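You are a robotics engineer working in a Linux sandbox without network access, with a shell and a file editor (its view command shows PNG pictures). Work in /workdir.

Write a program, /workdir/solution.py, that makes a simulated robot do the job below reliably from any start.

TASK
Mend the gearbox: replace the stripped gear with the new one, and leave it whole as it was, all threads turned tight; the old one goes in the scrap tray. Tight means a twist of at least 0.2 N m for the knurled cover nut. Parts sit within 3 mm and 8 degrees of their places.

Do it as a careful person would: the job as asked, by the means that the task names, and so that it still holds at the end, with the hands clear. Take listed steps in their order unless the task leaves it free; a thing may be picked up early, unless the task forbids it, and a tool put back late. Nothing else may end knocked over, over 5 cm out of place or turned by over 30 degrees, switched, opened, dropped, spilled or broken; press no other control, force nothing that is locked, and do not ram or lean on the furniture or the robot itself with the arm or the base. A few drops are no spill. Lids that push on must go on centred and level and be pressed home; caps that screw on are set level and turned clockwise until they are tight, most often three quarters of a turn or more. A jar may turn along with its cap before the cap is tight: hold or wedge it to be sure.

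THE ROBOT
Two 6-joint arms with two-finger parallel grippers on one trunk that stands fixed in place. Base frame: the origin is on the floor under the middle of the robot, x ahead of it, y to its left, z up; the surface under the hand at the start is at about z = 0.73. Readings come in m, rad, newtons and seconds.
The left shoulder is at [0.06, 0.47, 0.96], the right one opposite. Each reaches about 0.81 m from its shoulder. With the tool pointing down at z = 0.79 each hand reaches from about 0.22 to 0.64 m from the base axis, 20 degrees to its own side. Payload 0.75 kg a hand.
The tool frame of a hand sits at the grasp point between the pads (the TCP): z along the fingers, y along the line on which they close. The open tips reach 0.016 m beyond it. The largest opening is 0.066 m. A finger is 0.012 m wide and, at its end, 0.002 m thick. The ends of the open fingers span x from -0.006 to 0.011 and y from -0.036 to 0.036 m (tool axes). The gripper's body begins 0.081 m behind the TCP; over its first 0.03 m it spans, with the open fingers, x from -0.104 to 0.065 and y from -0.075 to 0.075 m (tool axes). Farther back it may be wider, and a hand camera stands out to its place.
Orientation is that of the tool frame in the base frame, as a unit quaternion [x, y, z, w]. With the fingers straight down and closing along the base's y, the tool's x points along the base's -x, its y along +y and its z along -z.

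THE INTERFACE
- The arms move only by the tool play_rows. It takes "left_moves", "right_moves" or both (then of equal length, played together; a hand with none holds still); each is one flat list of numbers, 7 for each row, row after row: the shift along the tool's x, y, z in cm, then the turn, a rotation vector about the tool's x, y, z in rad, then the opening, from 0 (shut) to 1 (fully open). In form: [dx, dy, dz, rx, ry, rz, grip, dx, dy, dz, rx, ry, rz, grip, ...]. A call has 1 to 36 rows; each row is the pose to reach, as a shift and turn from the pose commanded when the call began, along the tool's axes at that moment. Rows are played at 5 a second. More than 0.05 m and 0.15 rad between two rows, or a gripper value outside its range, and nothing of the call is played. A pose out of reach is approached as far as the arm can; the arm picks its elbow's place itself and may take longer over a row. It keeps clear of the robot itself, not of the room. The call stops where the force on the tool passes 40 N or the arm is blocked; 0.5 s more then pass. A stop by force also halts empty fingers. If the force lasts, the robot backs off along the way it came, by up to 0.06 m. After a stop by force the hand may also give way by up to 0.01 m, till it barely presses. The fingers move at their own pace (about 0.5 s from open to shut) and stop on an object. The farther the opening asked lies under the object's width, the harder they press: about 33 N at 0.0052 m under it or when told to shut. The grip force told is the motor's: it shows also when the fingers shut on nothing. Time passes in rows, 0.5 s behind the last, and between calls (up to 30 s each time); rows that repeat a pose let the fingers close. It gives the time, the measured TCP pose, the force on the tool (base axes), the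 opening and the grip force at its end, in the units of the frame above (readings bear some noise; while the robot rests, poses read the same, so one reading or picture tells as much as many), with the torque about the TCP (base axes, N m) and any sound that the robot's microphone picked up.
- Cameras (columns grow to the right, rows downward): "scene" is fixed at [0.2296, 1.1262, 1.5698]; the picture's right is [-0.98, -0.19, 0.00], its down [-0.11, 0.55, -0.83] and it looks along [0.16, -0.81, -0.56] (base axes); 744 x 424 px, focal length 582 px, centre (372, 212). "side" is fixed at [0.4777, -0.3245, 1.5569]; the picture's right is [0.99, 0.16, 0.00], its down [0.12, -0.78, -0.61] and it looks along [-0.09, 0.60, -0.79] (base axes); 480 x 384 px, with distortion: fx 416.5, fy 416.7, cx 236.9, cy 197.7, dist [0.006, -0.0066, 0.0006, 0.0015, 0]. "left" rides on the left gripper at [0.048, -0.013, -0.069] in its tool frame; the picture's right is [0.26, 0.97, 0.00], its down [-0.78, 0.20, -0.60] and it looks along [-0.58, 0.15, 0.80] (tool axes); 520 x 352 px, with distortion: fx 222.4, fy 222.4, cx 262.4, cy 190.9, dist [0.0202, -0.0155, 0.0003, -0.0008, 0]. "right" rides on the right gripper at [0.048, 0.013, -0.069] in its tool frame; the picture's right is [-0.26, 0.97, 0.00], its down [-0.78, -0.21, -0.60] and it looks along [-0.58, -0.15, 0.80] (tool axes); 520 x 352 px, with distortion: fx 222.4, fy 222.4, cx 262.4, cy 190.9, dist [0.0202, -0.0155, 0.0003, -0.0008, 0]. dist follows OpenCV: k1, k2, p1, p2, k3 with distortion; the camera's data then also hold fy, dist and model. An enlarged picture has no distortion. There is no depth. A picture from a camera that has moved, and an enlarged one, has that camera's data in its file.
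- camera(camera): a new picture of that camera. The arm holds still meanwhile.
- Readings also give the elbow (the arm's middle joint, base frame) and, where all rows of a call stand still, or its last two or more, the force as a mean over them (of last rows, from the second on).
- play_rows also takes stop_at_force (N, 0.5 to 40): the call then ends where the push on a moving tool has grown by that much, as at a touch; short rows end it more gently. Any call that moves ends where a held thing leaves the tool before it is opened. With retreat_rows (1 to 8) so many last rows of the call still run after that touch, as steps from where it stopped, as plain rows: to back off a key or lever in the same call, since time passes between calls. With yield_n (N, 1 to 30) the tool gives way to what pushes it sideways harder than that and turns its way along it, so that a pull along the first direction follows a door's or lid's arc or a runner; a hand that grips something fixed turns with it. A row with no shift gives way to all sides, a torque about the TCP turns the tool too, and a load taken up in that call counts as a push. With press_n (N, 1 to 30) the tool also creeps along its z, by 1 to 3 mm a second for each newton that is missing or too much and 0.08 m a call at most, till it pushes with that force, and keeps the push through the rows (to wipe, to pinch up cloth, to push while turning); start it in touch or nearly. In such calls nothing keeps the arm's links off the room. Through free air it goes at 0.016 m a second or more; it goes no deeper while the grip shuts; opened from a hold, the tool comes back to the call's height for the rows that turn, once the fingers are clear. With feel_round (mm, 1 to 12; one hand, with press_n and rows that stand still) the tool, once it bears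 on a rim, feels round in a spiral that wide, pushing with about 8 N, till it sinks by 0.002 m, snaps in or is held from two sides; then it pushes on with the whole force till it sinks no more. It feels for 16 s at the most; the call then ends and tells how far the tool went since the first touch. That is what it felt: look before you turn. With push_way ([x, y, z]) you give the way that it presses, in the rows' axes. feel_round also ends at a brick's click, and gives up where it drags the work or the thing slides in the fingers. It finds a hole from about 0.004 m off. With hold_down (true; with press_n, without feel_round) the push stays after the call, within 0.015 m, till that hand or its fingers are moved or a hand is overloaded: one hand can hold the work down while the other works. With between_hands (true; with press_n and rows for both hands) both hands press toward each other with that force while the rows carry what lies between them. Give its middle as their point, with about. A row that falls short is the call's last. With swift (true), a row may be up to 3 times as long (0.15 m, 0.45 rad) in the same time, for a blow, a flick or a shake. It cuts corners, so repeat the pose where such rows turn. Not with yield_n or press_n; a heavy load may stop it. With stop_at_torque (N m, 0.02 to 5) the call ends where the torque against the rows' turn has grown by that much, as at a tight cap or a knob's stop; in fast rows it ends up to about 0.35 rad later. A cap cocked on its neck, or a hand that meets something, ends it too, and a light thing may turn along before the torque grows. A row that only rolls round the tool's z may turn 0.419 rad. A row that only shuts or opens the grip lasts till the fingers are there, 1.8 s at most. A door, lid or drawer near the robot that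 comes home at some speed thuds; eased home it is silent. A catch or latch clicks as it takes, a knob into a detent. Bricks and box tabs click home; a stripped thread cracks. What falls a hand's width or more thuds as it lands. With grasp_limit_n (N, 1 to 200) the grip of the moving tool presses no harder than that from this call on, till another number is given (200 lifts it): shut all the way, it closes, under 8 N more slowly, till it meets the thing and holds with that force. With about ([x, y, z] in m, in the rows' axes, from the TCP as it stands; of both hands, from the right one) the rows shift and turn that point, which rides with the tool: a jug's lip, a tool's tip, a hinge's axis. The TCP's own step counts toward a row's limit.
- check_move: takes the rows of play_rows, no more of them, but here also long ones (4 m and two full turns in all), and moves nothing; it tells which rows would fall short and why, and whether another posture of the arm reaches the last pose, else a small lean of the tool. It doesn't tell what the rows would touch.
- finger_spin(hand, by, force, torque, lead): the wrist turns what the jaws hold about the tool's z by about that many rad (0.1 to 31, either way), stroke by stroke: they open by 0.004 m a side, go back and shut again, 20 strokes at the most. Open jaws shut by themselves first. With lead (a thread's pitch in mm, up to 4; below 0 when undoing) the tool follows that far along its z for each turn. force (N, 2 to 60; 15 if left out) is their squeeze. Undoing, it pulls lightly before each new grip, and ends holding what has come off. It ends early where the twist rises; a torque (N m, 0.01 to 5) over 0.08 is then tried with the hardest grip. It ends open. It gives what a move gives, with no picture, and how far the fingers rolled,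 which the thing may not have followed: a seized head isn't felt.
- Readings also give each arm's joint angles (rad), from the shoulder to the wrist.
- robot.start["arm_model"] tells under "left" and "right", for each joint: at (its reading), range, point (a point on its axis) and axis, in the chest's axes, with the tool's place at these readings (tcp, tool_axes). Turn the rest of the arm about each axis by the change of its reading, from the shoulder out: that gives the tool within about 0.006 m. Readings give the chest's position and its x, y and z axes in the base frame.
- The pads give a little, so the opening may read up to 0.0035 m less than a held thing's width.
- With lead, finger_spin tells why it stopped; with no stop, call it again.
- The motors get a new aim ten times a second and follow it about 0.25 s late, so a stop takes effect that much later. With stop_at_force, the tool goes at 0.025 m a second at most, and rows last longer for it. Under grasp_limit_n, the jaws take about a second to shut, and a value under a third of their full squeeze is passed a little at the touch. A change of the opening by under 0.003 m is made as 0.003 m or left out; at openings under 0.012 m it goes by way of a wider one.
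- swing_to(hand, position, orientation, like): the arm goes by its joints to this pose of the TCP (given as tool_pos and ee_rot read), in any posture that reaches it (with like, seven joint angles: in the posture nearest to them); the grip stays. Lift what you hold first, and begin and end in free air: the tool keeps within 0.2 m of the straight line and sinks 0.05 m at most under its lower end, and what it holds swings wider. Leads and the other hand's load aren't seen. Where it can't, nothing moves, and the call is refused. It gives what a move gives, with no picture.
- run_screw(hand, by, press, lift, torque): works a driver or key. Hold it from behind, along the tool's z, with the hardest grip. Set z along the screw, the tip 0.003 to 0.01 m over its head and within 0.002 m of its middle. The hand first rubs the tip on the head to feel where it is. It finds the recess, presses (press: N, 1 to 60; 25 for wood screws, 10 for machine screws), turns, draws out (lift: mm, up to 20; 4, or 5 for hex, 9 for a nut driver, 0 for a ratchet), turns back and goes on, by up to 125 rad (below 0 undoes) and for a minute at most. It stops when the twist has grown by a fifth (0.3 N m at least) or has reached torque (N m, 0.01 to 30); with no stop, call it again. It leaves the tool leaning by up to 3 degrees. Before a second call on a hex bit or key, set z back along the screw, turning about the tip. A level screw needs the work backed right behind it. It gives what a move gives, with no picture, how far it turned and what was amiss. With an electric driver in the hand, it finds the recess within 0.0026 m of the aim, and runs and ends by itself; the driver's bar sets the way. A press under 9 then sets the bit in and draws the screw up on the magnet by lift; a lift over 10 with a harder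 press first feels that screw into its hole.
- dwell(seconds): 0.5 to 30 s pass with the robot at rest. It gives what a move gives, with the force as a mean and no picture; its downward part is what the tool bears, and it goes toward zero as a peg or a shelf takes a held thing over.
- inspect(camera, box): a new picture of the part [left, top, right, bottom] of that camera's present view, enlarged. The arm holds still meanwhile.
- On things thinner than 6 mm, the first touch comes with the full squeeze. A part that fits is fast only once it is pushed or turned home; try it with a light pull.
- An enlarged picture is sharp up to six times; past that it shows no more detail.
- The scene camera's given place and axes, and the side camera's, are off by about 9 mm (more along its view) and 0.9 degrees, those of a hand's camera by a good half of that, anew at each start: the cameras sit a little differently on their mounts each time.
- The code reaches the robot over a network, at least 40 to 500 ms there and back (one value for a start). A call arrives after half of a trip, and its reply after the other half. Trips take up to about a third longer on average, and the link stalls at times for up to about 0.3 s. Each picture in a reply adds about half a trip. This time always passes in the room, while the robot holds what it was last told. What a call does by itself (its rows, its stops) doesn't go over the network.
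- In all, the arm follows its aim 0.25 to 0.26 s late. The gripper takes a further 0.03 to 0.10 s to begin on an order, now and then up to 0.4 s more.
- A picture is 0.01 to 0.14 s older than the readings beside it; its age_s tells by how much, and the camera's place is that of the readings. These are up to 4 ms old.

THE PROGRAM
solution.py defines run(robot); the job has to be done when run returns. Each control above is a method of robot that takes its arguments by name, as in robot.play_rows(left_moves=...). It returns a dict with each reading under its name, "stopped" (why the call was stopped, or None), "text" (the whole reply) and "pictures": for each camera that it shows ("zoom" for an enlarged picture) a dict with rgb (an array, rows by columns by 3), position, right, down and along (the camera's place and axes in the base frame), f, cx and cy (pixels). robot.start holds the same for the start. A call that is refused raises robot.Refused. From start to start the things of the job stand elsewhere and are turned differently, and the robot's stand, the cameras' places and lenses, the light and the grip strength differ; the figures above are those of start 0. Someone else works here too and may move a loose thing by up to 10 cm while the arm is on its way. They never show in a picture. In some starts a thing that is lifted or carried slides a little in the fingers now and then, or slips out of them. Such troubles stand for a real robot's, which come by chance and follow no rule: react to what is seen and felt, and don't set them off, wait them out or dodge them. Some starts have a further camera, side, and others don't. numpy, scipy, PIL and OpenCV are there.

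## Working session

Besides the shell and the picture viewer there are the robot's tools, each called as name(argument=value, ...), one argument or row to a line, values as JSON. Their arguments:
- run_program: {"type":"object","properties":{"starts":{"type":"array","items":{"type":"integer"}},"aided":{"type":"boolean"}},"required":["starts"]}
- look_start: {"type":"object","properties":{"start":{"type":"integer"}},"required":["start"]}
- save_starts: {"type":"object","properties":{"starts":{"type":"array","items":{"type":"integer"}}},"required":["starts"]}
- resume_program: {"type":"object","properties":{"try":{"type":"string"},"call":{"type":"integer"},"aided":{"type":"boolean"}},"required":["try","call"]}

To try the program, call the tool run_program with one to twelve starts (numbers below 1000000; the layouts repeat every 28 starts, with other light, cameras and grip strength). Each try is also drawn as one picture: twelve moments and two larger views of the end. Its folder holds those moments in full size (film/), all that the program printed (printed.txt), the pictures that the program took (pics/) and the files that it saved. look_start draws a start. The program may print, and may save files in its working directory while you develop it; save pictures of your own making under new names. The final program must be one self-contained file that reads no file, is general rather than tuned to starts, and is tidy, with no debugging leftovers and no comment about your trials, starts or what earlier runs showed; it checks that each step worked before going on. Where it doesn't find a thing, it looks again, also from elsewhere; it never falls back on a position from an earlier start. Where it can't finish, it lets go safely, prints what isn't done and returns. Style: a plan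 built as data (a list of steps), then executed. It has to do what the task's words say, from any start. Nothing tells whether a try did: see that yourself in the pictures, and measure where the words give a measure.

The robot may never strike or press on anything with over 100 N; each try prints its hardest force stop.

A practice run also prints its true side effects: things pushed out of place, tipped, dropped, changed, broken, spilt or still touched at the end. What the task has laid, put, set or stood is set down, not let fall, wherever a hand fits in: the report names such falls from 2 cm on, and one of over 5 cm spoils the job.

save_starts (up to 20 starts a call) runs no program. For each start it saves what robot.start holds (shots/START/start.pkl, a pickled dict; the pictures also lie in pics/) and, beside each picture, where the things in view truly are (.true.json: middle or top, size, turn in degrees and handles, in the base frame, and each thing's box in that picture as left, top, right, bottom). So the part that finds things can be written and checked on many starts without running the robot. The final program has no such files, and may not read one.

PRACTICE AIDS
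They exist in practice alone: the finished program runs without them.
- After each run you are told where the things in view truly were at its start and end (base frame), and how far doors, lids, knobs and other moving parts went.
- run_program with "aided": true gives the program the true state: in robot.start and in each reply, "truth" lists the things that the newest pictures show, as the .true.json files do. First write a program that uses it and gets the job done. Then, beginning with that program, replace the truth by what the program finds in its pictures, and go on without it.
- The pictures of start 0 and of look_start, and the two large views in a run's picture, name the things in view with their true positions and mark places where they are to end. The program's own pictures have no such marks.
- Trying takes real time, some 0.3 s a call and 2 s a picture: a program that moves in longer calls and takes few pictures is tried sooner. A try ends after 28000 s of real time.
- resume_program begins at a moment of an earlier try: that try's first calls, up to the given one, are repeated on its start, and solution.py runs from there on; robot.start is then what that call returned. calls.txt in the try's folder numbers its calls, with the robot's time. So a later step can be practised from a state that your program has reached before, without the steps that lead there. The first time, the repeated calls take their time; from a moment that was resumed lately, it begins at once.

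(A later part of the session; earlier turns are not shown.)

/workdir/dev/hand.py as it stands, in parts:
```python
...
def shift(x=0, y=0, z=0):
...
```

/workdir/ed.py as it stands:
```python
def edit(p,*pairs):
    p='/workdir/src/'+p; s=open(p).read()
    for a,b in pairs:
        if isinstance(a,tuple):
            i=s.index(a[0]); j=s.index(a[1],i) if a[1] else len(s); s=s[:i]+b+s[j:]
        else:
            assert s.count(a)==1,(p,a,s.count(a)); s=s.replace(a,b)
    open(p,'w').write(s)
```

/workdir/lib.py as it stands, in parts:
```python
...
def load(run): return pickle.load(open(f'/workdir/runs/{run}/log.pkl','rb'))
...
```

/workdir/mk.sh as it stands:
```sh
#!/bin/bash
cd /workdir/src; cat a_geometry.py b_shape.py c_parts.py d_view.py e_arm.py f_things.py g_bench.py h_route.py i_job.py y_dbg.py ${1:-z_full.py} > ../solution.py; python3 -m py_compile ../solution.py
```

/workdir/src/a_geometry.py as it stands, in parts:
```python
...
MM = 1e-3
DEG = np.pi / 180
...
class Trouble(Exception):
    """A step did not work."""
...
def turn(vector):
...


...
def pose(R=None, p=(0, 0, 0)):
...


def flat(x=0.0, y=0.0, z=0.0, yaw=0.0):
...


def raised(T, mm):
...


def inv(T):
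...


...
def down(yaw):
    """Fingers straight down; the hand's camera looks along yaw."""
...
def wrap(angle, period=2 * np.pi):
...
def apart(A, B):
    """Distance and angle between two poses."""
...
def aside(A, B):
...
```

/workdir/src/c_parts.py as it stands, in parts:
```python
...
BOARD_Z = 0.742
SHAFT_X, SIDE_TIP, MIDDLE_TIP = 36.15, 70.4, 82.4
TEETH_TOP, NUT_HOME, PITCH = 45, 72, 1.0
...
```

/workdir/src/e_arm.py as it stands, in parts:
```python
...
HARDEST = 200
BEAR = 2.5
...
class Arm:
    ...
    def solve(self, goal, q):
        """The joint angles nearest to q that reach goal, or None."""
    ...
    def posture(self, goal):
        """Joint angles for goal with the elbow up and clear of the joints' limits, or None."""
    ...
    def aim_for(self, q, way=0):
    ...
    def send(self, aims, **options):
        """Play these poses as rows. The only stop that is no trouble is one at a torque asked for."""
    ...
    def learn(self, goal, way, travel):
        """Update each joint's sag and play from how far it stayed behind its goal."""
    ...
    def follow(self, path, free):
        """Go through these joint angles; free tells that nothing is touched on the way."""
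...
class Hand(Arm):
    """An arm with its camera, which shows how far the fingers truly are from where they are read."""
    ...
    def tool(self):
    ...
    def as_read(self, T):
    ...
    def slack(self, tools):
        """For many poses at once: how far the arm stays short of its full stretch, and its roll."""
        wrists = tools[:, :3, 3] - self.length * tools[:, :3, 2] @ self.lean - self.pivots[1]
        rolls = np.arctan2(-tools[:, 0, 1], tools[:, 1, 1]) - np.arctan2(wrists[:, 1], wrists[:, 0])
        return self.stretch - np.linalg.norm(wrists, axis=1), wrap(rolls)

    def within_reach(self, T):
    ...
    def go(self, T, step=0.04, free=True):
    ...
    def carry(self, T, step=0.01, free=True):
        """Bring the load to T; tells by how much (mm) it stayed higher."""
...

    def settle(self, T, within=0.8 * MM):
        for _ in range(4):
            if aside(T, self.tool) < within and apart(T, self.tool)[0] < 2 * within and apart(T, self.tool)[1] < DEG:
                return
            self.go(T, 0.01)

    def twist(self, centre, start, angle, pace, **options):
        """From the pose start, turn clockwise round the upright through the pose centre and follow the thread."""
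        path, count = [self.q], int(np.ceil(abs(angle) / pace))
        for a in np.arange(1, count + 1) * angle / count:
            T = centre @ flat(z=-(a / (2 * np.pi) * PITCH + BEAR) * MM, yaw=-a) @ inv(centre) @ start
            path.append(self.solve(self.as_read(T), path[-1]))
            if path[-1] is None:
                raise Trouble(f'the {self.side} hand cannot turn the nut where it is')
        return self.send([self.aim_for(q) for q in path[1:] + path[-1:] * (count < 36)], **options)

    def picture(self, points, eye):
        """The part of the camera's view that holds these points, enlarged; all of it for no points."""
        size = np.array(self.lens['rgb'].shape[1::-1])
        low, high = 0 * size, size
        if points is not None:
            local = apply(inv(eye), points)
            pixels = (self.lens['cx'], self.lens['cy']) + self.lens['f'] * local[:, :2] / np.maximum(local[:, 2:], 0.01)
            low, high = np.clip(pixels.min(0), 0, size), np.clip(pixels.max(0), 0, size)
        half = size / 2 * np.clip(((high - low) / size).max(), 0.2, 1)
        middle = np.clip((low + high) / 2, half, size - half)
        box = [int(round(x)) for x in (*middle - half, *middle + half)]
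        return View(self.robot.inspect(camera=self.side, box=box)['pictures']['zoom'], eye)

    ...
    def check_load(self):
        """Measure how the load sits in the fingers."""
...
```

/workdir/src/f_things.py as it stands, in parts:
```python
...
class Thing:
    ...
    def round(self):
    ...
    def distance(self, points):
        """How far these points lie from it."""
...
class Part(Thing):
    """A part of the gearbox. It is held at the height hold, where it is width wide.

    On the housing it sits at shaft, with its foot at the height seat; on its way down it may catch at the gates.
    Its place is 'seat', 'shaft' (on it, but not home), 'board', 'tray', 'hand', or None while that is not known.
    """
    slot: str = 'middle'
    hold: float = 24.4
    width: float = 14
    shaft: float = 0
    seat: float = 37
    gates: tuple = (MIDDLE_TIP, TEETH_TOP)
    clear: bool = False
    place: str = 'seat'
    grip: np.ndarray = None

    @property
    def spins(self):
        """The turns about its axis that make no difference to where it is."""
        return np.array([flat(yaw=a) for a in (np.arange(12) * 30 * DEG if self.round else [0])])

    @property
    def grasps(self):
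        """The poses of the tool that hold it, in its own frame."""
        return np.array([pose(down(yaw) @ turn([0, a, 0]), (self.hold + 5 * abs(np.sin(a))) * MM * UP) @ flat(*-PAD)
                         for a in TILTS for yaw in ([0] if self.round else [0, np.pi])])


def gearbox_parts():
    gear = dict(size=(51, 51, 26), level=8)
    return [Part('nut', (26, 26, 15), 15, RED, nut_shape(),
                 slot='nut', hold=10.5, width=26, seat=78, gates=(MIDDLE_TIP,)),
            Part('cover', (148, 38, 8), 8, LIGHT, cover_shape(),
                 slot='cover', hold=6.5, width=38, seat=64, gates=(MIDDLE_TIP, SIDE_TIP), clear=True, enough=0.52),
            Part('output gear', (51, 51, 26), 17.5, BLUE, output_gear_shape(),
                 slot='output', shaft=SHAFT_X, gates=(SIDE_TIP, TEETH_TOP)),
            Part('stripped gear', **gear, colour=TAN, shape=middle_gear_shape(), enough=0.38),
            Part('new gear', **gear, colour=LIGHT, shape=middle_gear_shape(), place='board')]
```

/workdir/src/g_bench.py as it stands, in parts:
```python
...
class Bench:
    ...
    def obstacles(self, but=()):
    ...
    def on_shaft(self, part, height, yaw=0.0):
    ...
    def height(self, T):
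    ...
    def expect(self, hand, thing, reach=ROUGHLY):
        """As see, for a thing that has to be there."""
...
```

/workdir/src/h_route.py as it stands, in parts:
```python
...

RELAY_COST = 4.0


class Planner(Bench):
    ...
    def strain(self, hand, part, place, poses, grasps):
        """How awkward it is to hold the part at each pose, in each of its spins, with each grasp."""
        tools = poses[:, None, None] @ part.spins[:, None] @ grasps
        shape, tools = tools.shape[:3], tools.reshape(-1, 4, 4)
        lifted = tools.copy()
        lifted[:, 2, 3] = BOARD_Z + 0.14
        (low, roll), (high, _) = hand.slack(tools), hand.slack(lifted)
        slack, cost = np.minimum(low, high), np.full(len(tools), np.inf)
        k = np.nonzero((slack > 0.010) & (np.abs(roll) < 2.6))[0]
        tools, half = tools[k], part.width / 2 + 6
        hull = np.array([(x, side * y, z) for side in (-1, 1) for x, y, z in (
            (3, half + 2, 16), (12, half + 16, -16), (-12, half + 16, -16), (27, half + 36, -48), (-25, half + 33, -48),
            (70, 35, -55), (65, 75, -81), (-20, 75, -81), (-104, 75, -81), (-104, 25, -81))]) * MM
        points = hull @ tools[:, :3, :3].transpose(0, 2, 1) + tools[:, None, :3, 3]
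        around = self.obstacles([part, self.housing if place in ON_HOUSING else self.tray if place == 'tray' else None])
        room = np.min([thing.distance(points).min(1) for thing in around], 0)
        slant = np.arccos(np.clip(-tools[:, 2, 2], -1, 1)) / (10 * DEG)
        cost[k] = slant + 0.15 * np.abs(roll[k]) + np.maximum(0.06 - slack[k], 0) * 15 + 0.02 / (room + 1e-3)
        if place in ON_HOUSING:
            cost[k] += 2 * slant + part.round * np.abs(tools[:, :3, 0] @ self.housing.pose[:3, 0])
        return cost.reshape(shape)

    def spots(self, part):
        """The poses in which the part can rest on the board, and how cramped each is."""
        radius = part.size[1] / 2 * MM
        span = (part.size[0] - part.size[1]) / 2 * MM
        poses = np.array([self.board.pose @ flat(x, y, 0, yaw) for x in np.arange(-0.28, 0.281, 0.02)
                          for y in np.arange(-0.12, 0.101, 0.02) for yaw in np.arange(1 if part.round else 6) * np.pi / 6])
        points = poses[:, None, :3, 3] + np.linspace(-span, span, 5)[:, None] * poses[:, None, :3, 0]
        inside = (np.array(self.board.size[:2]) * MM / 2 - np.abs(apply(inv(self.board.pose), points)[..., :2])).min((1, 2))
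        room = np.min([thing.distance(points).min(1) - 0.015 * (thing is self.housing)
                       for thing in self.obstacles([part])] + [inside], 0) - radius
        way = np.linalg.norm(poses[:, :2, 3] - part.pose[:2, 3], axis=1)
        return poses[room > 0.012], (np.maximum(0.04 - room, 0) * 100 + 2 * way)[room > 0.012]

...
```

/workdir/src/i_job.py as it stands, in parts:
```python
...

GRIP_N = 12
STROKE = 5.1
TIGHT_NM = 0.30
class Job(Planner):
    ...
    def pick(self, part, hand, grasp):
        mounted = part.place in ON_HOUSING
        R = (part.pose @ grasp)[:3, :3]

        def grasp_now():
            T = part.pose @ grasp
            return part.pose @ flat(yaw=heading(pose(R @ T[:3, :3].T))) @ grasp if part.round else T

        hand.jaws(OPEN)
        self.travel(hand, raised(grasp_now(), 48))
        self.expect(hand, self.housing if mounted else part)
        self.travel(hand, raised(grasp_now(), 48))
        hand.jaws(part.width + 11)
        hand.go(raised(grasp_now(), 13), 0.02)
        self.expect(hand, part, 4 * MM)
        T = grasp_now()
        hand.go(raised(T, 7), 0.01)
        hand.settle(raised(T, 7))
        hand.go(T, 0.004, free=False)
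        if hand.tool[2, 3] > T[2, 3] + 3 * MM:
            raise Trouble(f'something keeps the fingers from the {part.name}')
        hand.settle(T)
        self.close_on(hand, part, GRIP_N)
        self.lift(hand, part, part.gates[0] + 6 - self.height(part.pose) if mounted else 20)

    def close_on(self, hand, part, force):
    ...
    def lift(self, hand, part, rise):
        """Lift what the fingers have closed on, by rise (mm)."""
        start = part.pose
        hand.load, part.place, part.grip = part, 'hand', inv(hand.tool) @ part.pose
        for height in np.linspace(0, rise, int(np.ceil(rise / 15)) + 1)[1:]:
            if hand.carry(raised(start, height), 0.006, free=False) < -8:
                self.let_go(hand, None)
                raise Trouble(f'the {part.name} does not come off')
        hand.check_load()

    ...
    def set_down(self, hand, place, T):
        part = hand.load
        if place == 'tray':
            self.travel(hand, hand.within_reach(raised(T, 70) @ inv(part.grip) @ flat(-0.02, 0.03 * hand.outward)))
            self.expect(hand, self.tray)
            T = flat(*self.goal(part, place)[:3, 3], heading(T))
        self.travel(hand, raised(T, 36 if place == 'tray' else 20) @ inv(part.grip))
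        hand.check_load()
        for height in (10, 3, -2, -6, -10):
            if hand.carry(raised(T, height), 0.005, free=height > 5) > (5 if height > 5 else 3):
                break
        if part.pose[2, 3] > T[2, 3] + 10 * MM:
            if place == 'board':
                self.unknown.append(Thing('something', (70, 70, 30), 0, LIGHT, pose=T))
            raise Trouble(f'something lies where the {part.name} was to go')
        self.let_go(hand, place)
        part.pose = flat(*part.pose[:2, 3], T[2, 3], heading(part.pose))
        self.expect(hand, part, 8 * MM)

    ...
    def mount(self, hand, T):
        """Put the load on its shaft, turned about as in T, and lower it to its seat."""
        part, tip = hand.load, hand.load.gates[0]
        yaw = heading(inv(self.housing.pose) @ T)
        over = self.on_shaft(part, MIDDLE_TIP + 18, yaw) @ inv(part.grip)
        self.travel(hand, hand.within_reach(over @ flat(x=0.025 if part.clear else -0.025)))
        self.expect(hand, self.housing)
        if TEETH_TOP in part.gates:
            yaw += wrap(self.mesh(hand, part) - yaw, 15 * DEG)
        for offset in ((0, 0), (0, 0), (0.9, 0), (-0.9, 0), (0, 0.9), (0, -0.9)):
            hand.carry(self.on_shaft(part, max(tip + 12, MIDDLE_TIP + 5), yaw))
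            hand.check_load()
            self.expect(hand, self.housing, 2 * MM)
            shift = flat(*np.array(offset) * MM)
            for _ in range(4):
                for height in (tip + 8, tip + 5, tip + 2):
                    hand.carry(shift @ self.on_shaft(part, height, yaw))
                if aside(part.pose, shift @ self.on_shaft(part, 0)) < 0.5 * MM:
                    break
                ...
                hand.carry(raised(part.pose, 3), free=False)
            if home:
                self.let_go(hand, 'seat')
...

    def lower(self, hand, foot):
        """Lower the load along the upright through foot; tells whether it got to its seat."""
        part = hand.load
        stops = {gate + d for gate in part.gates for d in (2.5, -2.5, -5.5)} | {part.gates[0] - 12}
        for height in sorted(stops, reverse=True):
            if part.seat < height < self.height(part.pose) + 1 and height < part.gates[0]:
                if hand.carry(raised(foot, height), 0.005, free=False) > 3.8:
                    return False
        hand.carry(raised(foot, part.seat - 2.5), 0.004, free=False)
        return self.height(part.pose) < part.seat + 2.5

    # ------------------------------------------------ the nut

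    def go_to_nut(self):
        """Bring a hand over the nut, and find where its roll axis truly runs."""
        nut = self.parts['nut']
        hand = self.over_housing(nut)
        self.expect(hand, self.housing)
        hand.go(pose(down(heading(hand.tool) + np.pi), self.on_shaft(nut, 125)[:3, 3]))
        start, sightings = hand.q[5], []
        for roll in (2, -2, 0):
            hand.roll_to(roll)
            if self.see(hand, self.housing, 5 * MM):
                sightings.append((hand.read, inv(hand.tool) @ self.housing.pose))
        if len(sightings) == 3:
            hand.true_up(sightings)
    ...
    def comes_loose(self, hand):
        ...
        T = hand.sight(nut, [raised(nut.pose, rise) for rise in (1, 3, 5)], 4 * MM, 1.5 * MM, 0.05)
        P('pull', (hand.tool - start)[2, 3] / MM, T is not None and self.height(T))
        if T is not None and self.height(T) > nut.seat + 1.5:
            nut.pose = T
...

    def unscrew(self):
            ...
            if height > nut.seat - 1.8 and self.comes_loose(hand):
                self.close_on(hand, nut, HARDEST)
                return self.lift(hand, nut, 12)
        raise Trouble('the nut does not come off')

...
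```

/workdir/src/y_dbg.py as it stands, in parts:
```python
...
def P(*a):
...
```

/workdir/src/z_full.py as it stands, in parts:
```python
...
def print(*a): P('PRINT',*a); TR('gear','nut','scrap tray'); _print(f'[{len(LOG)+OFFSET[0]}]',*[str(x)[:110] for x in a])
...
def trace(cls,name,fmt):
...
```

```bash
cd /workdir; cat > src/x7.py <<'E'
def work(robot):
    L=Hand(robot,'left'); R=Hand(robot,'right'); R.go(R.home); rng=np.random.default_rng(1); res={}
    def move(goal,prof):
        q0=L.q; q1=L.posture(goal); way=np.where(np.abs(q1-q0)>3e-4,np.sign(q1-q0),0); A=L.aim_for
        ss=lambda n:[t*t*(3-2*t) for t in np.arange(1,n+1)/n]
        if prof==0: return L.go(goal,.01)
        if prof==1: aims=[A(q0,k*way) for k in (.3,.6,.85)]+[A(q0+t*(q1-q0),way) for t in ss(8)]+[A(q1,way)]*2+[A(q1,.5*way),A(q1)]
        if prof==2: aims=[A(q0+t*(q1-q0),t*way) for t in ss(10)]+[A(q1,way)]*2+[A(q1,.5*way),A(q1)]
        if prof==3: aims=[A(q0,.8*way)]+[A(q0+t*(q1-q0),way) for t in ss(2)]+[A(q1,way)]*6+[A(q1,k*way) for k in (.75,.5,.25,0)]
        if prof==4:
            one=np.ones(6); aims=[A(q0+t*(q1-q0),way) for t in ss(2)]
            for k,a in enumerate((1.6,1.4,1.2,1.05,.9,.75,.6)): aims+=[A(q1,a*(-1)**k*np.where(way==0,1,way))]*2
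            aims+=[A(q1)]
        L.send(aims); L.learn(q1,way if prof!=4 else 0*way,np.abs(L.q-q0).max())
    for name,p in (('far',(.477,.078,.885)),('mid',(.39,.25,.885))):
        base=pose(down(-.7),p); L.go(raised(base,30)); L.go(base)
        Rr=turn([0,0,-np.arctan2(p[1]-.47,p[0]-.06)])
        for rep in range(2):
          for prof in range(5):
            for dz in (8,4,0,-4,8,5,2,-2,-6,6,1,-3):
                goal=flat(*rng.normal(0,.3,2)*MM,dz*MM)@base; move(goal,prof); res.setdefault((name,prof),[]).append(Rr@(L.read-goal)[:3,3]/MM)
    for k,v in res.items():
        v=np.array(v); P(k,'rms',np.round(np.sqrt((v**2).mean(0)),2),'max',np.round(np.abs(v).max(0),1))
E
./mk.sh x7.py
```

```text
(no output)
```

run_program(
  starts=[13,0],
)

```text
start 13: the program ran to its end; ended at 818 s after 245 calls; force stops 0; side effects: none; picture: runs/019_start13/film.png
truly, at the start (base frame, m): gearbox housing middle [0.477, 0.078, 0.783], turned -135.0 degrees; gear cover middle [0.477, 0.078, 0.81], turned -135.0 degrees; motor pinion middle [0.502, 0.104, 0.792], turned -135.0 degrees; new gear middle [0.49, -0.046, 0.755], turned 99.0 degrees; output gear middle [0.452, 0.053, 0.792], turned -135.0 degrees; knurled cover nut middle [0.477, 0.078, 0.821], turned -135.0 degrees; stripped gear middle [0.477, 0.078, 0.792], turned -135.0 degrees; scrap top [0.46, -0.164, 0.746], turned -89.0 degrees; scrap tray middle [0.46, -0.164, 0.753], turned -89.0 degrees; grey project board middle [0.446, 0.086, 0.736], turned -89.0 degrees
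truly, at the end (base frame, m): gearbox housing middle [0.477, 0.078, 0.783], turned -135.0 degrees; gear cover middle [0.477, 0.078, 0.81], turned -135.0 degrees; motor pinion middle [0.502, 0.104, 0.792], turned -135.0 degrees; new gear middle [0.49, -0.046, 0.755], turned 99.0 degrees; output gear middle [0.452, 0.053, 0.792], turned -135.0 degrees; knurled cover nut middle [0.477, 0.078, 0.821], turned -135.0 degrees; stripped gear middle [0.477, 0.078, 0.792], turned -135.0 degrees; scrap top [0.46, -0.164, 0.746], turned -89.0 degrees; grey project board middle [0.446, 0.086, 0.736], turned -89.0 degrees; servo horn pack middle [0.47, 0.57, 0.738], turned -12.0 degrees; gearbox leaflet middle [0.729, 0.036, 0.863], turned -89.0 degrees; scrap tray middle [0.46, -0.164, 0.753], turned -89.0 degrees; boxed gyro board middle [0.55, 0.635, 0.738], turned -96.0 degrees; brown mailer right inner wall middle [0.397, 0.666, 0.731], turned to 0.0 degrees (shut 90.0, open 0.0)
truly, parts that move: brown mailer right inner wall turns from 90 (shut) to 0 (open) degrees: 0 at the start, 0 to 0 on the way, 0 at the end

start 0: the program ran to its end; ended at 884 s after 245 calls; force stops 0; side effects: none; picture: runs/019_start0/film.png
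truly, at the start (base frame, m): gearbox housing middle [0.387, 0.246, 0.783], turned -117.0 degrees; gear cover middle [0.387, 0.246, 0.81], turned -117.0 degrees; motor pinion middle [0.403, 0.278, 0.792], turned -117.0 degrees; new gear middle [0.4, 0.11, 0.755], turned -79.0 degrees; output gear middle [0.371, 0.214, 0.792], turned -117.0 degrees; knurled cover nut middle [0.387, 0.246, 0.821], turned -117.0 degrees; stripped gear middle [0.387, 0.246, 0.792], turned -117.0 degrees; scrap top [0.433, -0.005, 0.746], turned 132.0 degrees; scrap tray middle [0.433, -0.005, 0.753], turned 132.0 degrees; grey project board middle [0.439, 0.17, 0.736], turned -93.0 degrees; servo horn pack middle [0.47, 0.62, 0.738], turned -12.0 degrees
truly, at the end (base frame, m): gearbox housing middle [0.387, 0.246, 0.783], turned -117.0 degrees; gear cover middle [0.387, 0.246, 0.81], turned -117.0 degrees; motor pinion middle [0.403, 0.278, 0.792], turned -117.0 degrees; new gear middle [0.4, 0.11, 0.755], turned -79.0 degrees; output gear middle [0.371, 0.214, 0.792], turned -117.0 degrees; knurled cover nut middle [0.387, 0.246, 0.821], turned -117.0 degrees; stripped gear middle [0.387, 0.246, 0.792], turned -117.0 degrees; scrap top [0.433, -0.005, 0.746], turned 132.0 degrees; grey project board middle [0.439, 0.17, 0.736], turned -93.0 degrees; scrap tray middle [0.433, -0.005, 0.753], turned 132.0 degrees; gearbox leaflet middle [0.749, 0.215, 0.863], turned -95.0 degrees; servo horn pack middle [0.47, 0.62, 0.738], turned -12.0 degrees
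```

```bash
cd /workdir; cat runs/019_start*/log.txt
```

```text
[245] ('far', 0) rms [0.64 0.53 2.21] max [1.3 1.3 5.6]
[245] ('far', 1) rms [0.59 0.42 1.99] max [1.2 0.9 4.9]
[245] ('far', 2) rms [0.63 0.36 1.99] max [1.1 1.2 4.3]
[245] ('far', 3) rms [0.65 0.42 2.26] max [1.3 1.3 5.2]
[245] ('far', 4) rms [0.5  0.81 3.08] max [1.1 2.  7.9]
[245] ('mid', 0) rms [0.8  0.3  0.86] max [1.8 0.6 1.4]
[245] ('mid', 1) rms [0.65 0.52 0.77] max [1.4 1.3 1.6]
[245] ('mid', 2) rms [0.95 0.33 0.92] max [2. 1. 2.]
[245] ('mid', 3) rms [0.79 0.35 0.73] max [1.6 0.7 1.4]
[245] ('mid', 4) rms [0.52 0.6  0.96] max [1.2 1.  3.1]
[245] ('far', 0) rms [0.84 0.35 4.01] max [2.  0.8 8.8]
[245] ('far', 1) rms [0.92 0.44 2.48] max [2.4 1.1 5.5]
[245] ('far', 2) rms [0.42 0.45 1.79] max [1.  1.1 4.4]
[245] ('far', 3) rms [0.78 0.49 2.44] max [1.6 1.2 5.1]
[245] ('far', 4) rms [1.02 0.82 2.97] max [1.9 2.2 9. ]
[245] ('mid', 0) rms [0.78 0.47 1.04] max [1.9 1.6 1.9]
[245] ('mid', 1) rms [0.74 0.52 0.7 ] max [1.9 1.  1.6]
[245] ('mid', 2) rms [0.75 0.35 0.99] max [1.5 0.7 2.3]
[245] ('mid', 3) rms [0.75 0.49 0.66] max [1.4 1.2 1.9]
[245] ('mid', 4) rms [0.79 1.08 0.86] max [1.9 2.2 2. ]
```

```bash
cd /workdir; python3 t5.py 019_start0 3 42 | sed 's/F \[.*//; s/  */ /g' | cut -c1-130
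```

```text
3 l 6 t 13.9 dq [ 5 0 101 -8 -104 0] lag [ 1 -9 -6 -3 -3 0] rest [ -1 -26 -11 -2 -1 0] pos [476.3 77.2 885.3] 
4 l 6 t 16.0 dq [ -3 -2 -17 3 19 -2] lag [ -2 -43 -22 -2 8 -1] rest [ 0 -26 -17 -3 5 1] pos [477.2 78.3 891.4] 
5 l 6 t 18.2 dq [ 0 5 0 2 -5 0] lag [ 2 -11 -12 -5 0 5] rest [ 1 -27 -12 -5 3 3] pos [477.3 77.3 888.4] 
6 l 6 t 20.4 dq [ 0 -4 18 0 -13 0] lag [ 0 -41 -11 -6 0 5] rest [ 0 -25 -16 -5 3 3] pos [476.7 78. 885.1] 
7 l 6 t 22.6 dq [-1 7 5 1 -7 0] lag [ 3 -16 -2 -8 -7 6] rest [ 1 -32 -7 -6 -4 4] pos [476.7 78.2 879.4] 
8 l 7 t 25.0 dq [ 0 -9 -22 -1 24 4] lag [ 3 -42 -25 -8 13 3] rest [ 1 -26 -20 -6 10 0] pos [477.2 77.7 891.4] 
9 l 6 t 27.2 dq [ 0 4 -8 -2 8 -4] lag [ 3 -14 3 -6 -10 1] rest [ 1 -30 -3 -5 -6 4] pos [477.3 78.1 891.4] 
10 l 6 t 29.4 dq [ 0 -1 22 0 -17 0] lag [ 3 -46 -7 -5 -5 7] rest [ 1 -30 -14 -5 0 5] pos [476.5 78.9 885.2] 
11 l 6 t 31.7 dq [ 0 0 7 0 -18 0] lag [ 3 -46 -3 -5 0 7] rest [ 1 -30 -9 -5 5 5] pos [477.9 77.5 882.8] 
12 l 6 t 33.8 dq [ 0 4 7 0 -4 0] lag [ 4 -15 -2 -5 -5 8] rest [ 2 -31 -9 -5 -1 5] pos [477.3 78.3 878.6] 
13 l 6 t 36.0 dq [ 0 -8 -14 -2 22 0] lag [ 4 -44 -32 -3 16 9] rest [ 2 -29 -25 -3 12 6] pos [476.9 79. 887.2] 
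14 l 6 t 38.2 dq [ 0 10 -21 0 8 2] lag [ 4 -20 -4 -1 -13 7] rest [ 2 -36 5 -3 -7 4] pos [478.4 77.5 887.7] 
15 l 6 t 40.4 dq [ 0 -1 25 0 -20 0] lag [ -1 -51 2 0 -8 1] rest [ 1 -35 -5 -2 -2 3] pos [477.6 78.4 881. ] 
16 l 15 t 44.4 dq [ 1 -9 -18 2 27 0] lag [ 3 -40 -16 -2 5 7] rest [ 2 -32 -13 -3 2 6] pos [476.1 78.2 891.4] 
17 l 15 t 48.4 dq [ 0 -1 5 3 -8 0] lag [ 0 -21 -6 -6 -3 5] rest [ 1 -29 -10 -6 0 5] pos [476.3 77.3 890.6] 
18 l 15 t 52.3 dq [ -3 1 18 -1 -14 -2] lag [ 2 -21 -12 -7 -3 6] rest [ 3 -29 -15 -6 0 6] pos [476.6 79.2 884.6] 
19 l 15 t 56.3 dq [ 2 7 -18 -2 1 2] lag [ 3 -22 -1 -5 -12 5] rest [ 1 -30 3 -4 -9 4] pos [478.4 76.8 885.9] 
20 l 15 t 60.3 dq [ 0 -20 1 0 19 0] lag [ 0 -29 -16 -4 3 2] rest [ 1 -21 -13 -4 -1 4] pos [476.5 78.6 897. ] 
21 l 15 t 64.3 dq [ 0 17 -5 0 -10 0] lag [ 1 -24 -10 -4 0 2] rest [ 1 -32 -7 -4 3 4] pos [478. 77.4 888.7] 
22 l 15 t 68.3 dq [ 2 -2 14 0 -6 2] lag [ 2 -36 -11 -4 -1 4] rest [ 1 -28 -14 -4 2 3] pos [476.1 77.8 885.6] 
23 l 15 t 72.3 dq [ -1 0 14 0 -13 0] lag [ 0 -28 -13 -4 -1 0] rest [ 1 -28 -16 -4 2 1] pos [476.2 78.4 881.6] 
24 l 15 t 76.3 dq [ 0 3 2 2 -7 0] lag [ 2 -22 -4 -6 -6 0] rest [ 2 -30 -7 -6 -3 2] pos [476.6 77.7 879.5] 
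25 l 15 t 80.3 dq [ 0 -3 -32 0 35 0] lag [ 1 -37 -14 -7 3 0] rest [ 1 -29 -11 -6 0 1] pos [476.6 77.5 890.9] 
26 l 15 t 84.3 dq [ -2 0 16 0 -18 -2] lag [ 1 -29 -6 -8 -2 1] rest [ 2 -29 -9 -7 1 2] pos [477.4 77.9 886. ] 
27 l 15 t 88.2 dq [ 1 -1 6 -2 -7 0] lag [ 3 -19 -4 -7 -6 3] rest [ 2 -26 -7 -6 -3 3] pos [477.3 77.6 884.5] 
28 l 14 t 92.0 dq [ 0 -3 -31 0 34 0] lag [ 0 -34 -7 -6 -1 0] rest [ 1 -27 -4 -6 -4 2] pos [477.3 77.7 895.5] 
29 l 14 t 95.8 dq [ 0 4 21 0 -17 0] lag [ 1 -20 -12 -6 -2 2] rest [ 1 -28 -15 -6 1 2] pos [476.4 78.4 886.9] 
30 l 14 t 99.6 dq [ 0 1 7 0 -11 0] lag [ 1 -19 -10 -6 -2 2] rest [ 1 -27 -13 -6 1 2] pos [476.9 78.1 884.4] 
31 l 14 t 103.4 dq [ 0 5 10 -2 -13 0] lag [ 1 -22 -12 -4 0 2] rest [ 1 -30 -15 -4 3 2] pos [477. 78.3 878.4] 
32 l 14 t 107.1 dq [ 0 -4 -35 0 36 0] lag [ 0 -39 -16 -3 6 0] rest [ 1 -31 -13 -4 3 2] pos [477.4 77.9 891. ] 
33 l 14 t 110.9 dq [ 0 -6 21 3 -14 2] lag [ 2 -36 -17 -5 3 2] rest [ 1 -28 -20 -7 6 1] pos [476. 78. 888.2] 
34 l 14 t 114.7 dq [ 0 5 -6 -2 -2 0] lag [ -1 -23 -12 -6 -2 -2] rest [ 1 -31 -9 -5 1 -1] pos [477.3 77.4 887.3] 
35 l 14 t 118.5 dq [ 0 -1 24 0 -17 0] lag [ 1 -36 -19 -5 4 -2] rest [ 1 -28 -21 -5 7 0] pos [476.1 78.4 880.8] 
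36 l 14 t 122.2 dq [ 0 2 -3 -2 -8 0] lag [ -1 -20 -12 -3 1 -3] rest [ 1 -28 -12 -3 4 -1] pos [477.9 77.3 880.6] 
37 l 14 t 126.0 dq [ 0 -9 -25 2 33 0] lag [ -1 -31 -19 -4 10 -4] rest [ 0 -24 -16 -5 7 -2] pos [477.2 77.4 893.3] 
38 l 14 t 129.8 dq [ 0 1 14 -2 -9 -5] lag [ 0 -17 -10 -3 -3 2] rest [ 0 -25 -12 -3 0 3] pos [476.7 78.4 888.4] 
39 l 14 t 133.6 dq [-1 10 0 4 -7 5] lag [ 0 -21 -7 -6 -5 0] rest [ 1 -28 -10 -7 -2 -2] pos [477. 77.8 882.6] 
40 l 13 t 137.1 dq [ 0 -8 -20 -4 22 -4] lag [ 1 -32 -13 -5 7 1] rest [ 1 -28 -11 -4 5 2] pos [477.8 77.8 893.3] 
41 l 13 t 140.8 dq [ 0 9 4 2 -2 4] lag [ 0 -31 -4 -5 -5 -1] rest [ 0 -34 -6 -6 -3 -2] pos [476.8 78.2 887.1] 
42 l 13 t 144.3 dq [ 2 -10 24 0 -21 -5] lag [ 0 -26 -20 -5 4 3] rest [ 0 -22 -22 -5 6 3] pos [476. 77.8 885.6] 
```

```bash
cd /workdir
python3 - <<'E'
from ed import edit
edit('i_job.py',("        P('pull', (hand.tool - start)[2, 3] / MM, T is not None and self.height(T))\n",""),
("""        hand.go(T, 0.004, free=False)
        if hand.tool[2, 3] > T[2, 3] + 3 * MM:
            raise Trouble(f'something keeps the fingers from the {part.name}')
        hand.settle(T)
        self.close_on(hand, part, GRIP_N)
""","""        hand.settle(T, free=False)
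        if hand.tool[2, 3] > T[2, 3] + 3 * MM:
            raise Trouble(f'something keeps the fingers from the {part.name}')
        self.close_on(hand, part, part.squeeze)
"""),("GRIP_N = 12\n",""),("        hand.go(raised(T, 7), 0.01)\n",""),
("0.006, free=False) < -8:","0.006, free=False) < -12:"),
("> (5 if height > 5 else 3):","> (9 if height > 5 else 3.5):"),
("T[2, 3] + 10 * MM:","T[2, 3] + 12 * MM:"),
(("        for offset in ((0, 0), (0, 0), (0.9","            if home:"),"""        for _ in range(4):
            hand.carry(self.on_shaft(part, max(tip + 12, MIDDLE_TIP + 7), yaw))
            hand.check_load()
            self.expect(hand, self.housing, 2 * MM)
            hand.settle(self.on_shaft(part, tip + 4, yaw) @ inv(part.grip))
            for nudge in (0, 4, -4, 7.5, 2, -2, 6, -6):
                home = self.lower(hand, self.on_shaft(part, 0, yaw + nudge * DEG))
                if home or abs(self.height(part.pose) - TEETH_TOP) > 4:
                    break
                hand.carry(raised(part.pose, 5), free=False)
"""),
(("    def lower(self, hand, foot):","    # ------------------------------------------------ the nut"),'''    def lower(self, hand, foot):
        """Lower the load along the upright through foot; tells whether it got to its seat."""
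        part = hand.load
        for gate in (gate for gate in part.gates if gate < self.height(part.pose) + 2):
            while self.height(part.pose) > gate + 8:
                if hand.carry(raised(foot, max(gate + 3, self.height(part.pose) - 16)), 0.005, free=False) > 9:
                    return False
            if not self.get_below(hand, foot, gate - 1.8, (0, 0) if gate == TEETH_TOP else (0, 2.5, 3.5)):
                return False
        return self.get_below(hand, foot, part.seat + 1.5, (0, 0, 1.5))

    def get_below(self, hand, foot, height, circles):
        """Press the load down lightly till it is below this height (mm), circling by each radius (mm) in turn."""
        part = hand.load
        for k, radius in enumerate(circles):
            T = raised(foot, height - 2 - k)
            if radius:
                hand.circle(flat(*0.6 * (T - part.pose)[:2, 3]) @ T @ inv(part.grip), radius * MM)
            else:
                hand.carry(T, 0.005, free=False)
            if self.height(part.pose) < height:
                return True
        return False

'''),
("""                self.close_on(hand, nut, HARDEST)
""","""                self.close_on(hand, nut, nut.squeeze)
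"""))
edit('f_things.py',("    width: float = 14\n","    width: float = 14\n    squeeze: float = 12\n"),("where it is width wide.","where it is width wide, with the force squeeze."),
("hold=10.5, width=26, seat=78,","hold=10.5, width=26, squeeze=HARDEST, seat=78,"))
edit('e_arm.py',(("    def settle(self","    def twist("),'''    def settle(self, T, free=True):
        """Go to T again and again till the tool comes to rest near enough to it."""
        for within in np.linspace(0.7, 1.3, 8) * MM:
            if aside(T, self.tool) < within and apart(T, self.tool)[0] < 2 * within and apart(T, self.tool)[1] < DEG:
                return
            self.go(T, 0.005, free)

    def along(self, tools):
        """The joint angles that lead through these poses, each near the one before."""
        path = [self.q]
        for T in tools:
            path.append(self.solve(self.as_read(T), path[-1]))
            if path[-1] is None:
                raise Trouble(f'the {self.side} hand cannot reach {np.round(T[:3, 3], 3)}')
        return path[1:]

    def circle(self, T, radius):
        """Spiral out from T to this radius, and come back."""
        t = np.arange(1, 33) / 32
        shifts = radius * np.minimum(np.minimum(t / 0.6, 1), 8 * (1 - t)) * np.exp(6j * np.pi * t)
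        self.follow(self.along(flat(shift.real, shift.imag) @ T for shift in shifts), free=False)

'''),
(("        path, count = [self.q], int(np.ceil(abs(angle) / pace))","    def picture("),'''        count = int(np.ceil(abs(angle) / pace))
        path = self.along(centre @ flat(z=-(a / (2 * np.pi) * PITCH + BEAR) * MM, yaw=-a) @ inv(centre) @ start
                          for a in np.arange(1, count + 1) * angle / count)
        return self.send([self.aim_for(q) for q in path + path[-1:] * (count < 36)], **options)

'''),
("and follow the thread.","and bear down along the thread."),
('''        """For many poses at once: how far the arm stays short of its full stretch, and its roll."""
''','''        """For many poses at once: how far the arm stays short of its full stretch, its roll, and its wrist's bend."""
'''),
("""        return self.stretch - np.linalg.norm(wrists, axis=1), wrap(rolls)
""","""        spans, outward = np.linalg.norm(wrists, axis=1), wrists[:, :2] / np.linalg.norm(wrists[:, :2], axis=1)[:, None]
        forearms = np.arccos(wrists[:, 2] / spans) + np.arccos(np.minimum(spans / self.stretch, 1))
        bends = np.pi - forearms - np.arcsin((tools[:, :2, 2] * outward).sum(1))
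        return self.stretch - spans, wrap(rolls), bends
"""))
edit('h_route.py',("(low, roll), (high, _) =","(low, roll, bend), (high, _, _) ="),
("(np.abs(roll) < 2.6))[0]","(np.abs(roll) < 2.6) & (bend > 0.4))[0]"),
("np.maximum(0.06 - slack[k], 0) * 15","np.maximum(0.06 - slack[k], 0) * 30"),
("""        room = np.min([thing.distance(points).min(1) - 0.015 * (thing is self.housing)
                       for thing in self.obstacles([part])] + [inside], 0) - radius
""","""        room = np.min([thing.distance(points).min(1) - 0.015 * (thing is self.housing)
                       for thing in self.obstacles([part])] + [inside], 0) - radius
        room[poses[:, 0, 3] < NEAREST] = 0
"""),("RELAY_COST = 4.0\n","RELAY_COST = 4.0\nNEAREST = 0.29\n"))
edit('z_full.py',("def work(","trace(Hand,'circle',lambda r,h,T,rad:f' CIRCLE {rad} z {(h.load.pose[2,3]-BOARD_Z)*1e3:.1f} err {np.round((h.tool-T)[:3,3]*1e3,1)}')\ntrace(Hand,'settle',lambda r,h,T,**k:f' settled {np.round((h.tool-T)[:3,3]*1e3,1)}')\ntrace(Job,'comes_loose',lambda r,j,h:f' loose {r}')\ndef work("))
E
./mk.sh; python3 - <<'E'
from lib import *
import pickle
class R: start=pickle.load(open('shots/0/start.pkl','rb'))
h=Hand(R,'left')
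for p,a in (((.385,.245,.851),0),((.385,.245,.851),.4),((.347,.436,.872),0),((.347,.436,.76),0),((.347,.436,.76),-.2),((.5,.1,.77),0),((.29,.4,.76),0)):
    T=pose(down(0)@turn([0,a,0]),p); q=h.posture(T); print(None if q is None else q[4].round(2),h.slack(T[None])[2].round(2))
E
time python3 mock.py 0 1 2 3 4 5 6 7 8 9 10 11 12 13 2>&1 | cut -c1-260 | grep -v mended
```

```text
0.95 [0.96]
1.39 [1.39]
0.89 [0.91]
0.48 [0.5]
None [0.21]
1.26 [1.27]
0.39 [0.41]
0 328 102 811 7s >(0.43,0.43) | L cov >(0.54,0.26) | L out >(0.51,0.41) | L/10 str >tray | L new >S | L out >S | L cov >S | L nut >S
1 325 102 807 7s >(0.40,0.37) | L cov >(0.50,0.33) | L out >(0.32,0.37) | L/10 str >tray | L new >S | L out >S | L cov >S | L nut >S
2 347 107 854 6s >(0.38,0.40) | L cov >(0.30,0.34) | L out >(0.44,0.33) | L str >(0.31,-0.00) | R str >tray | L new >S | L out >S | L cov >S | L nut >S
3 330 102 831 5s >(0.29,0.24) | L cov >(0.30,0.10) | L out >(0.36,0.23) | R/28 str >tray | R/28 new >S | L out >S | L cov >S | L nut >S
4 326 102 803 6s >(0.41,0.40) | L cov >(0.31,0.04) | L out >(0.31,0.38) | L/28 str >tray | L new >S | L out >S | L cov >S | L nut >S
5 348 107 854 7s >(0.37,0.35) | L cov >(0.43,0.18) | L out >(0.31,0.31) | L/10 str >tray | R new >(0.30,-0.01) | L new >S | L out >S | L cov >S | L nut >S
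6 350 107 897 8s >(0.38,0.35) | L cov >(0.38,0.27) | L out >(0.30,0.09) | L str >(0.32,0.03) | R str >tray | L new >S | L out >S | L cov >S | L nut >S
7 348 107 860 7s >(0.49,0.36) | L cov >(0.53,0.26) | L out >(0.41,0.36) | L str >(0.37,-0.02) | R str >tray | L/20 new >S | L out >S | L cov >S | L nut >S
8 326 102 801 6s >(0.40,0.26) | L cov >(0.43,0.15) | R out >(0.30,-0.16) | R str >tray | R new >S | R out >S | L cov >S | L nut >S
9 350 107 885 7s >(0.44,0.30) | L cov >(0.52,0.26) | L out >(0.36,0.32) | L str >(0.32,0.02) | R str >tray | L/10 new >S | L out >S | L cov >S | L nut >S
10 351 107 870 6s >(0.30,0.35) | L cov >(0.40,0.31) | L out >(0.29,0.20) | L str >(0.30,0.05) | R str >tray | L new >S | L out >S | L cov >S | L nut >S
11 349 107 876 5s >(0.31,0.36) | L cov >(0.35,0.30) | L out >(0.37,0.38) | L str >(0.30,-0.04) | R str >tray | L new >S | L out >S | L cov >S | L nut >S
12 326 102 798 6s >(0.39,0.43) | L cov >(0.47,0.25) | L out >(0.31,0.41) | L/20 str >tray | L new >S | L out >S | L cov >S | L nut >S
13 371 112 917 11s >(0.34,0.28) | L cov >(0.48,0.31) | L out >(0.38,0.20) | L str >(0.35,-0.02) | R str >tray | R/10 new >(0.35,-0.02) | L new >S | L out >S | L cov >S | L nut >S
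real	1m33.839s
user	1m27.715s
sys	0m0.827s
```

```bash
cd /workdir; python3 - <<'E'
from ed import edit
edit('h_route.py',("""        cost[k] = slant + 0.15 * np.abs(roll[k]) + np.maximum(0.06 - slack[k], 0) * 30 + 0.02 / (room + 1e-3)
""","""        cramp = 30 * np.maximum(0.06 - slack[k], 0) + 2 * np.maximum(0.7 - bend[k], 0) + 0.02 / (room + 1e-3)
        cost[k] = slant + 0.15 * np.abs(roll[k]) + cramp
"""))
E
./mk.sh; cat > sm.sh <<'E'
#!/bin/bash
# summary of a run
for d in /workdir/runs/$1_start*; do echo "== ${d##*_}: $(grep -c CIRCLE $d/log.txt) circles; $(grep 'felt' $d/log.txt | tail -1 | sed 's/  */ /g')"; grep "PRINT\|Error\|Trouble:" $d/log.txt | sed 's/PRINT //; s/Trouble: //' | cut -c1-${2:-90} | head -${3:-9}; done
E
chmod +x sm.sh
```

```text
(no output)
```

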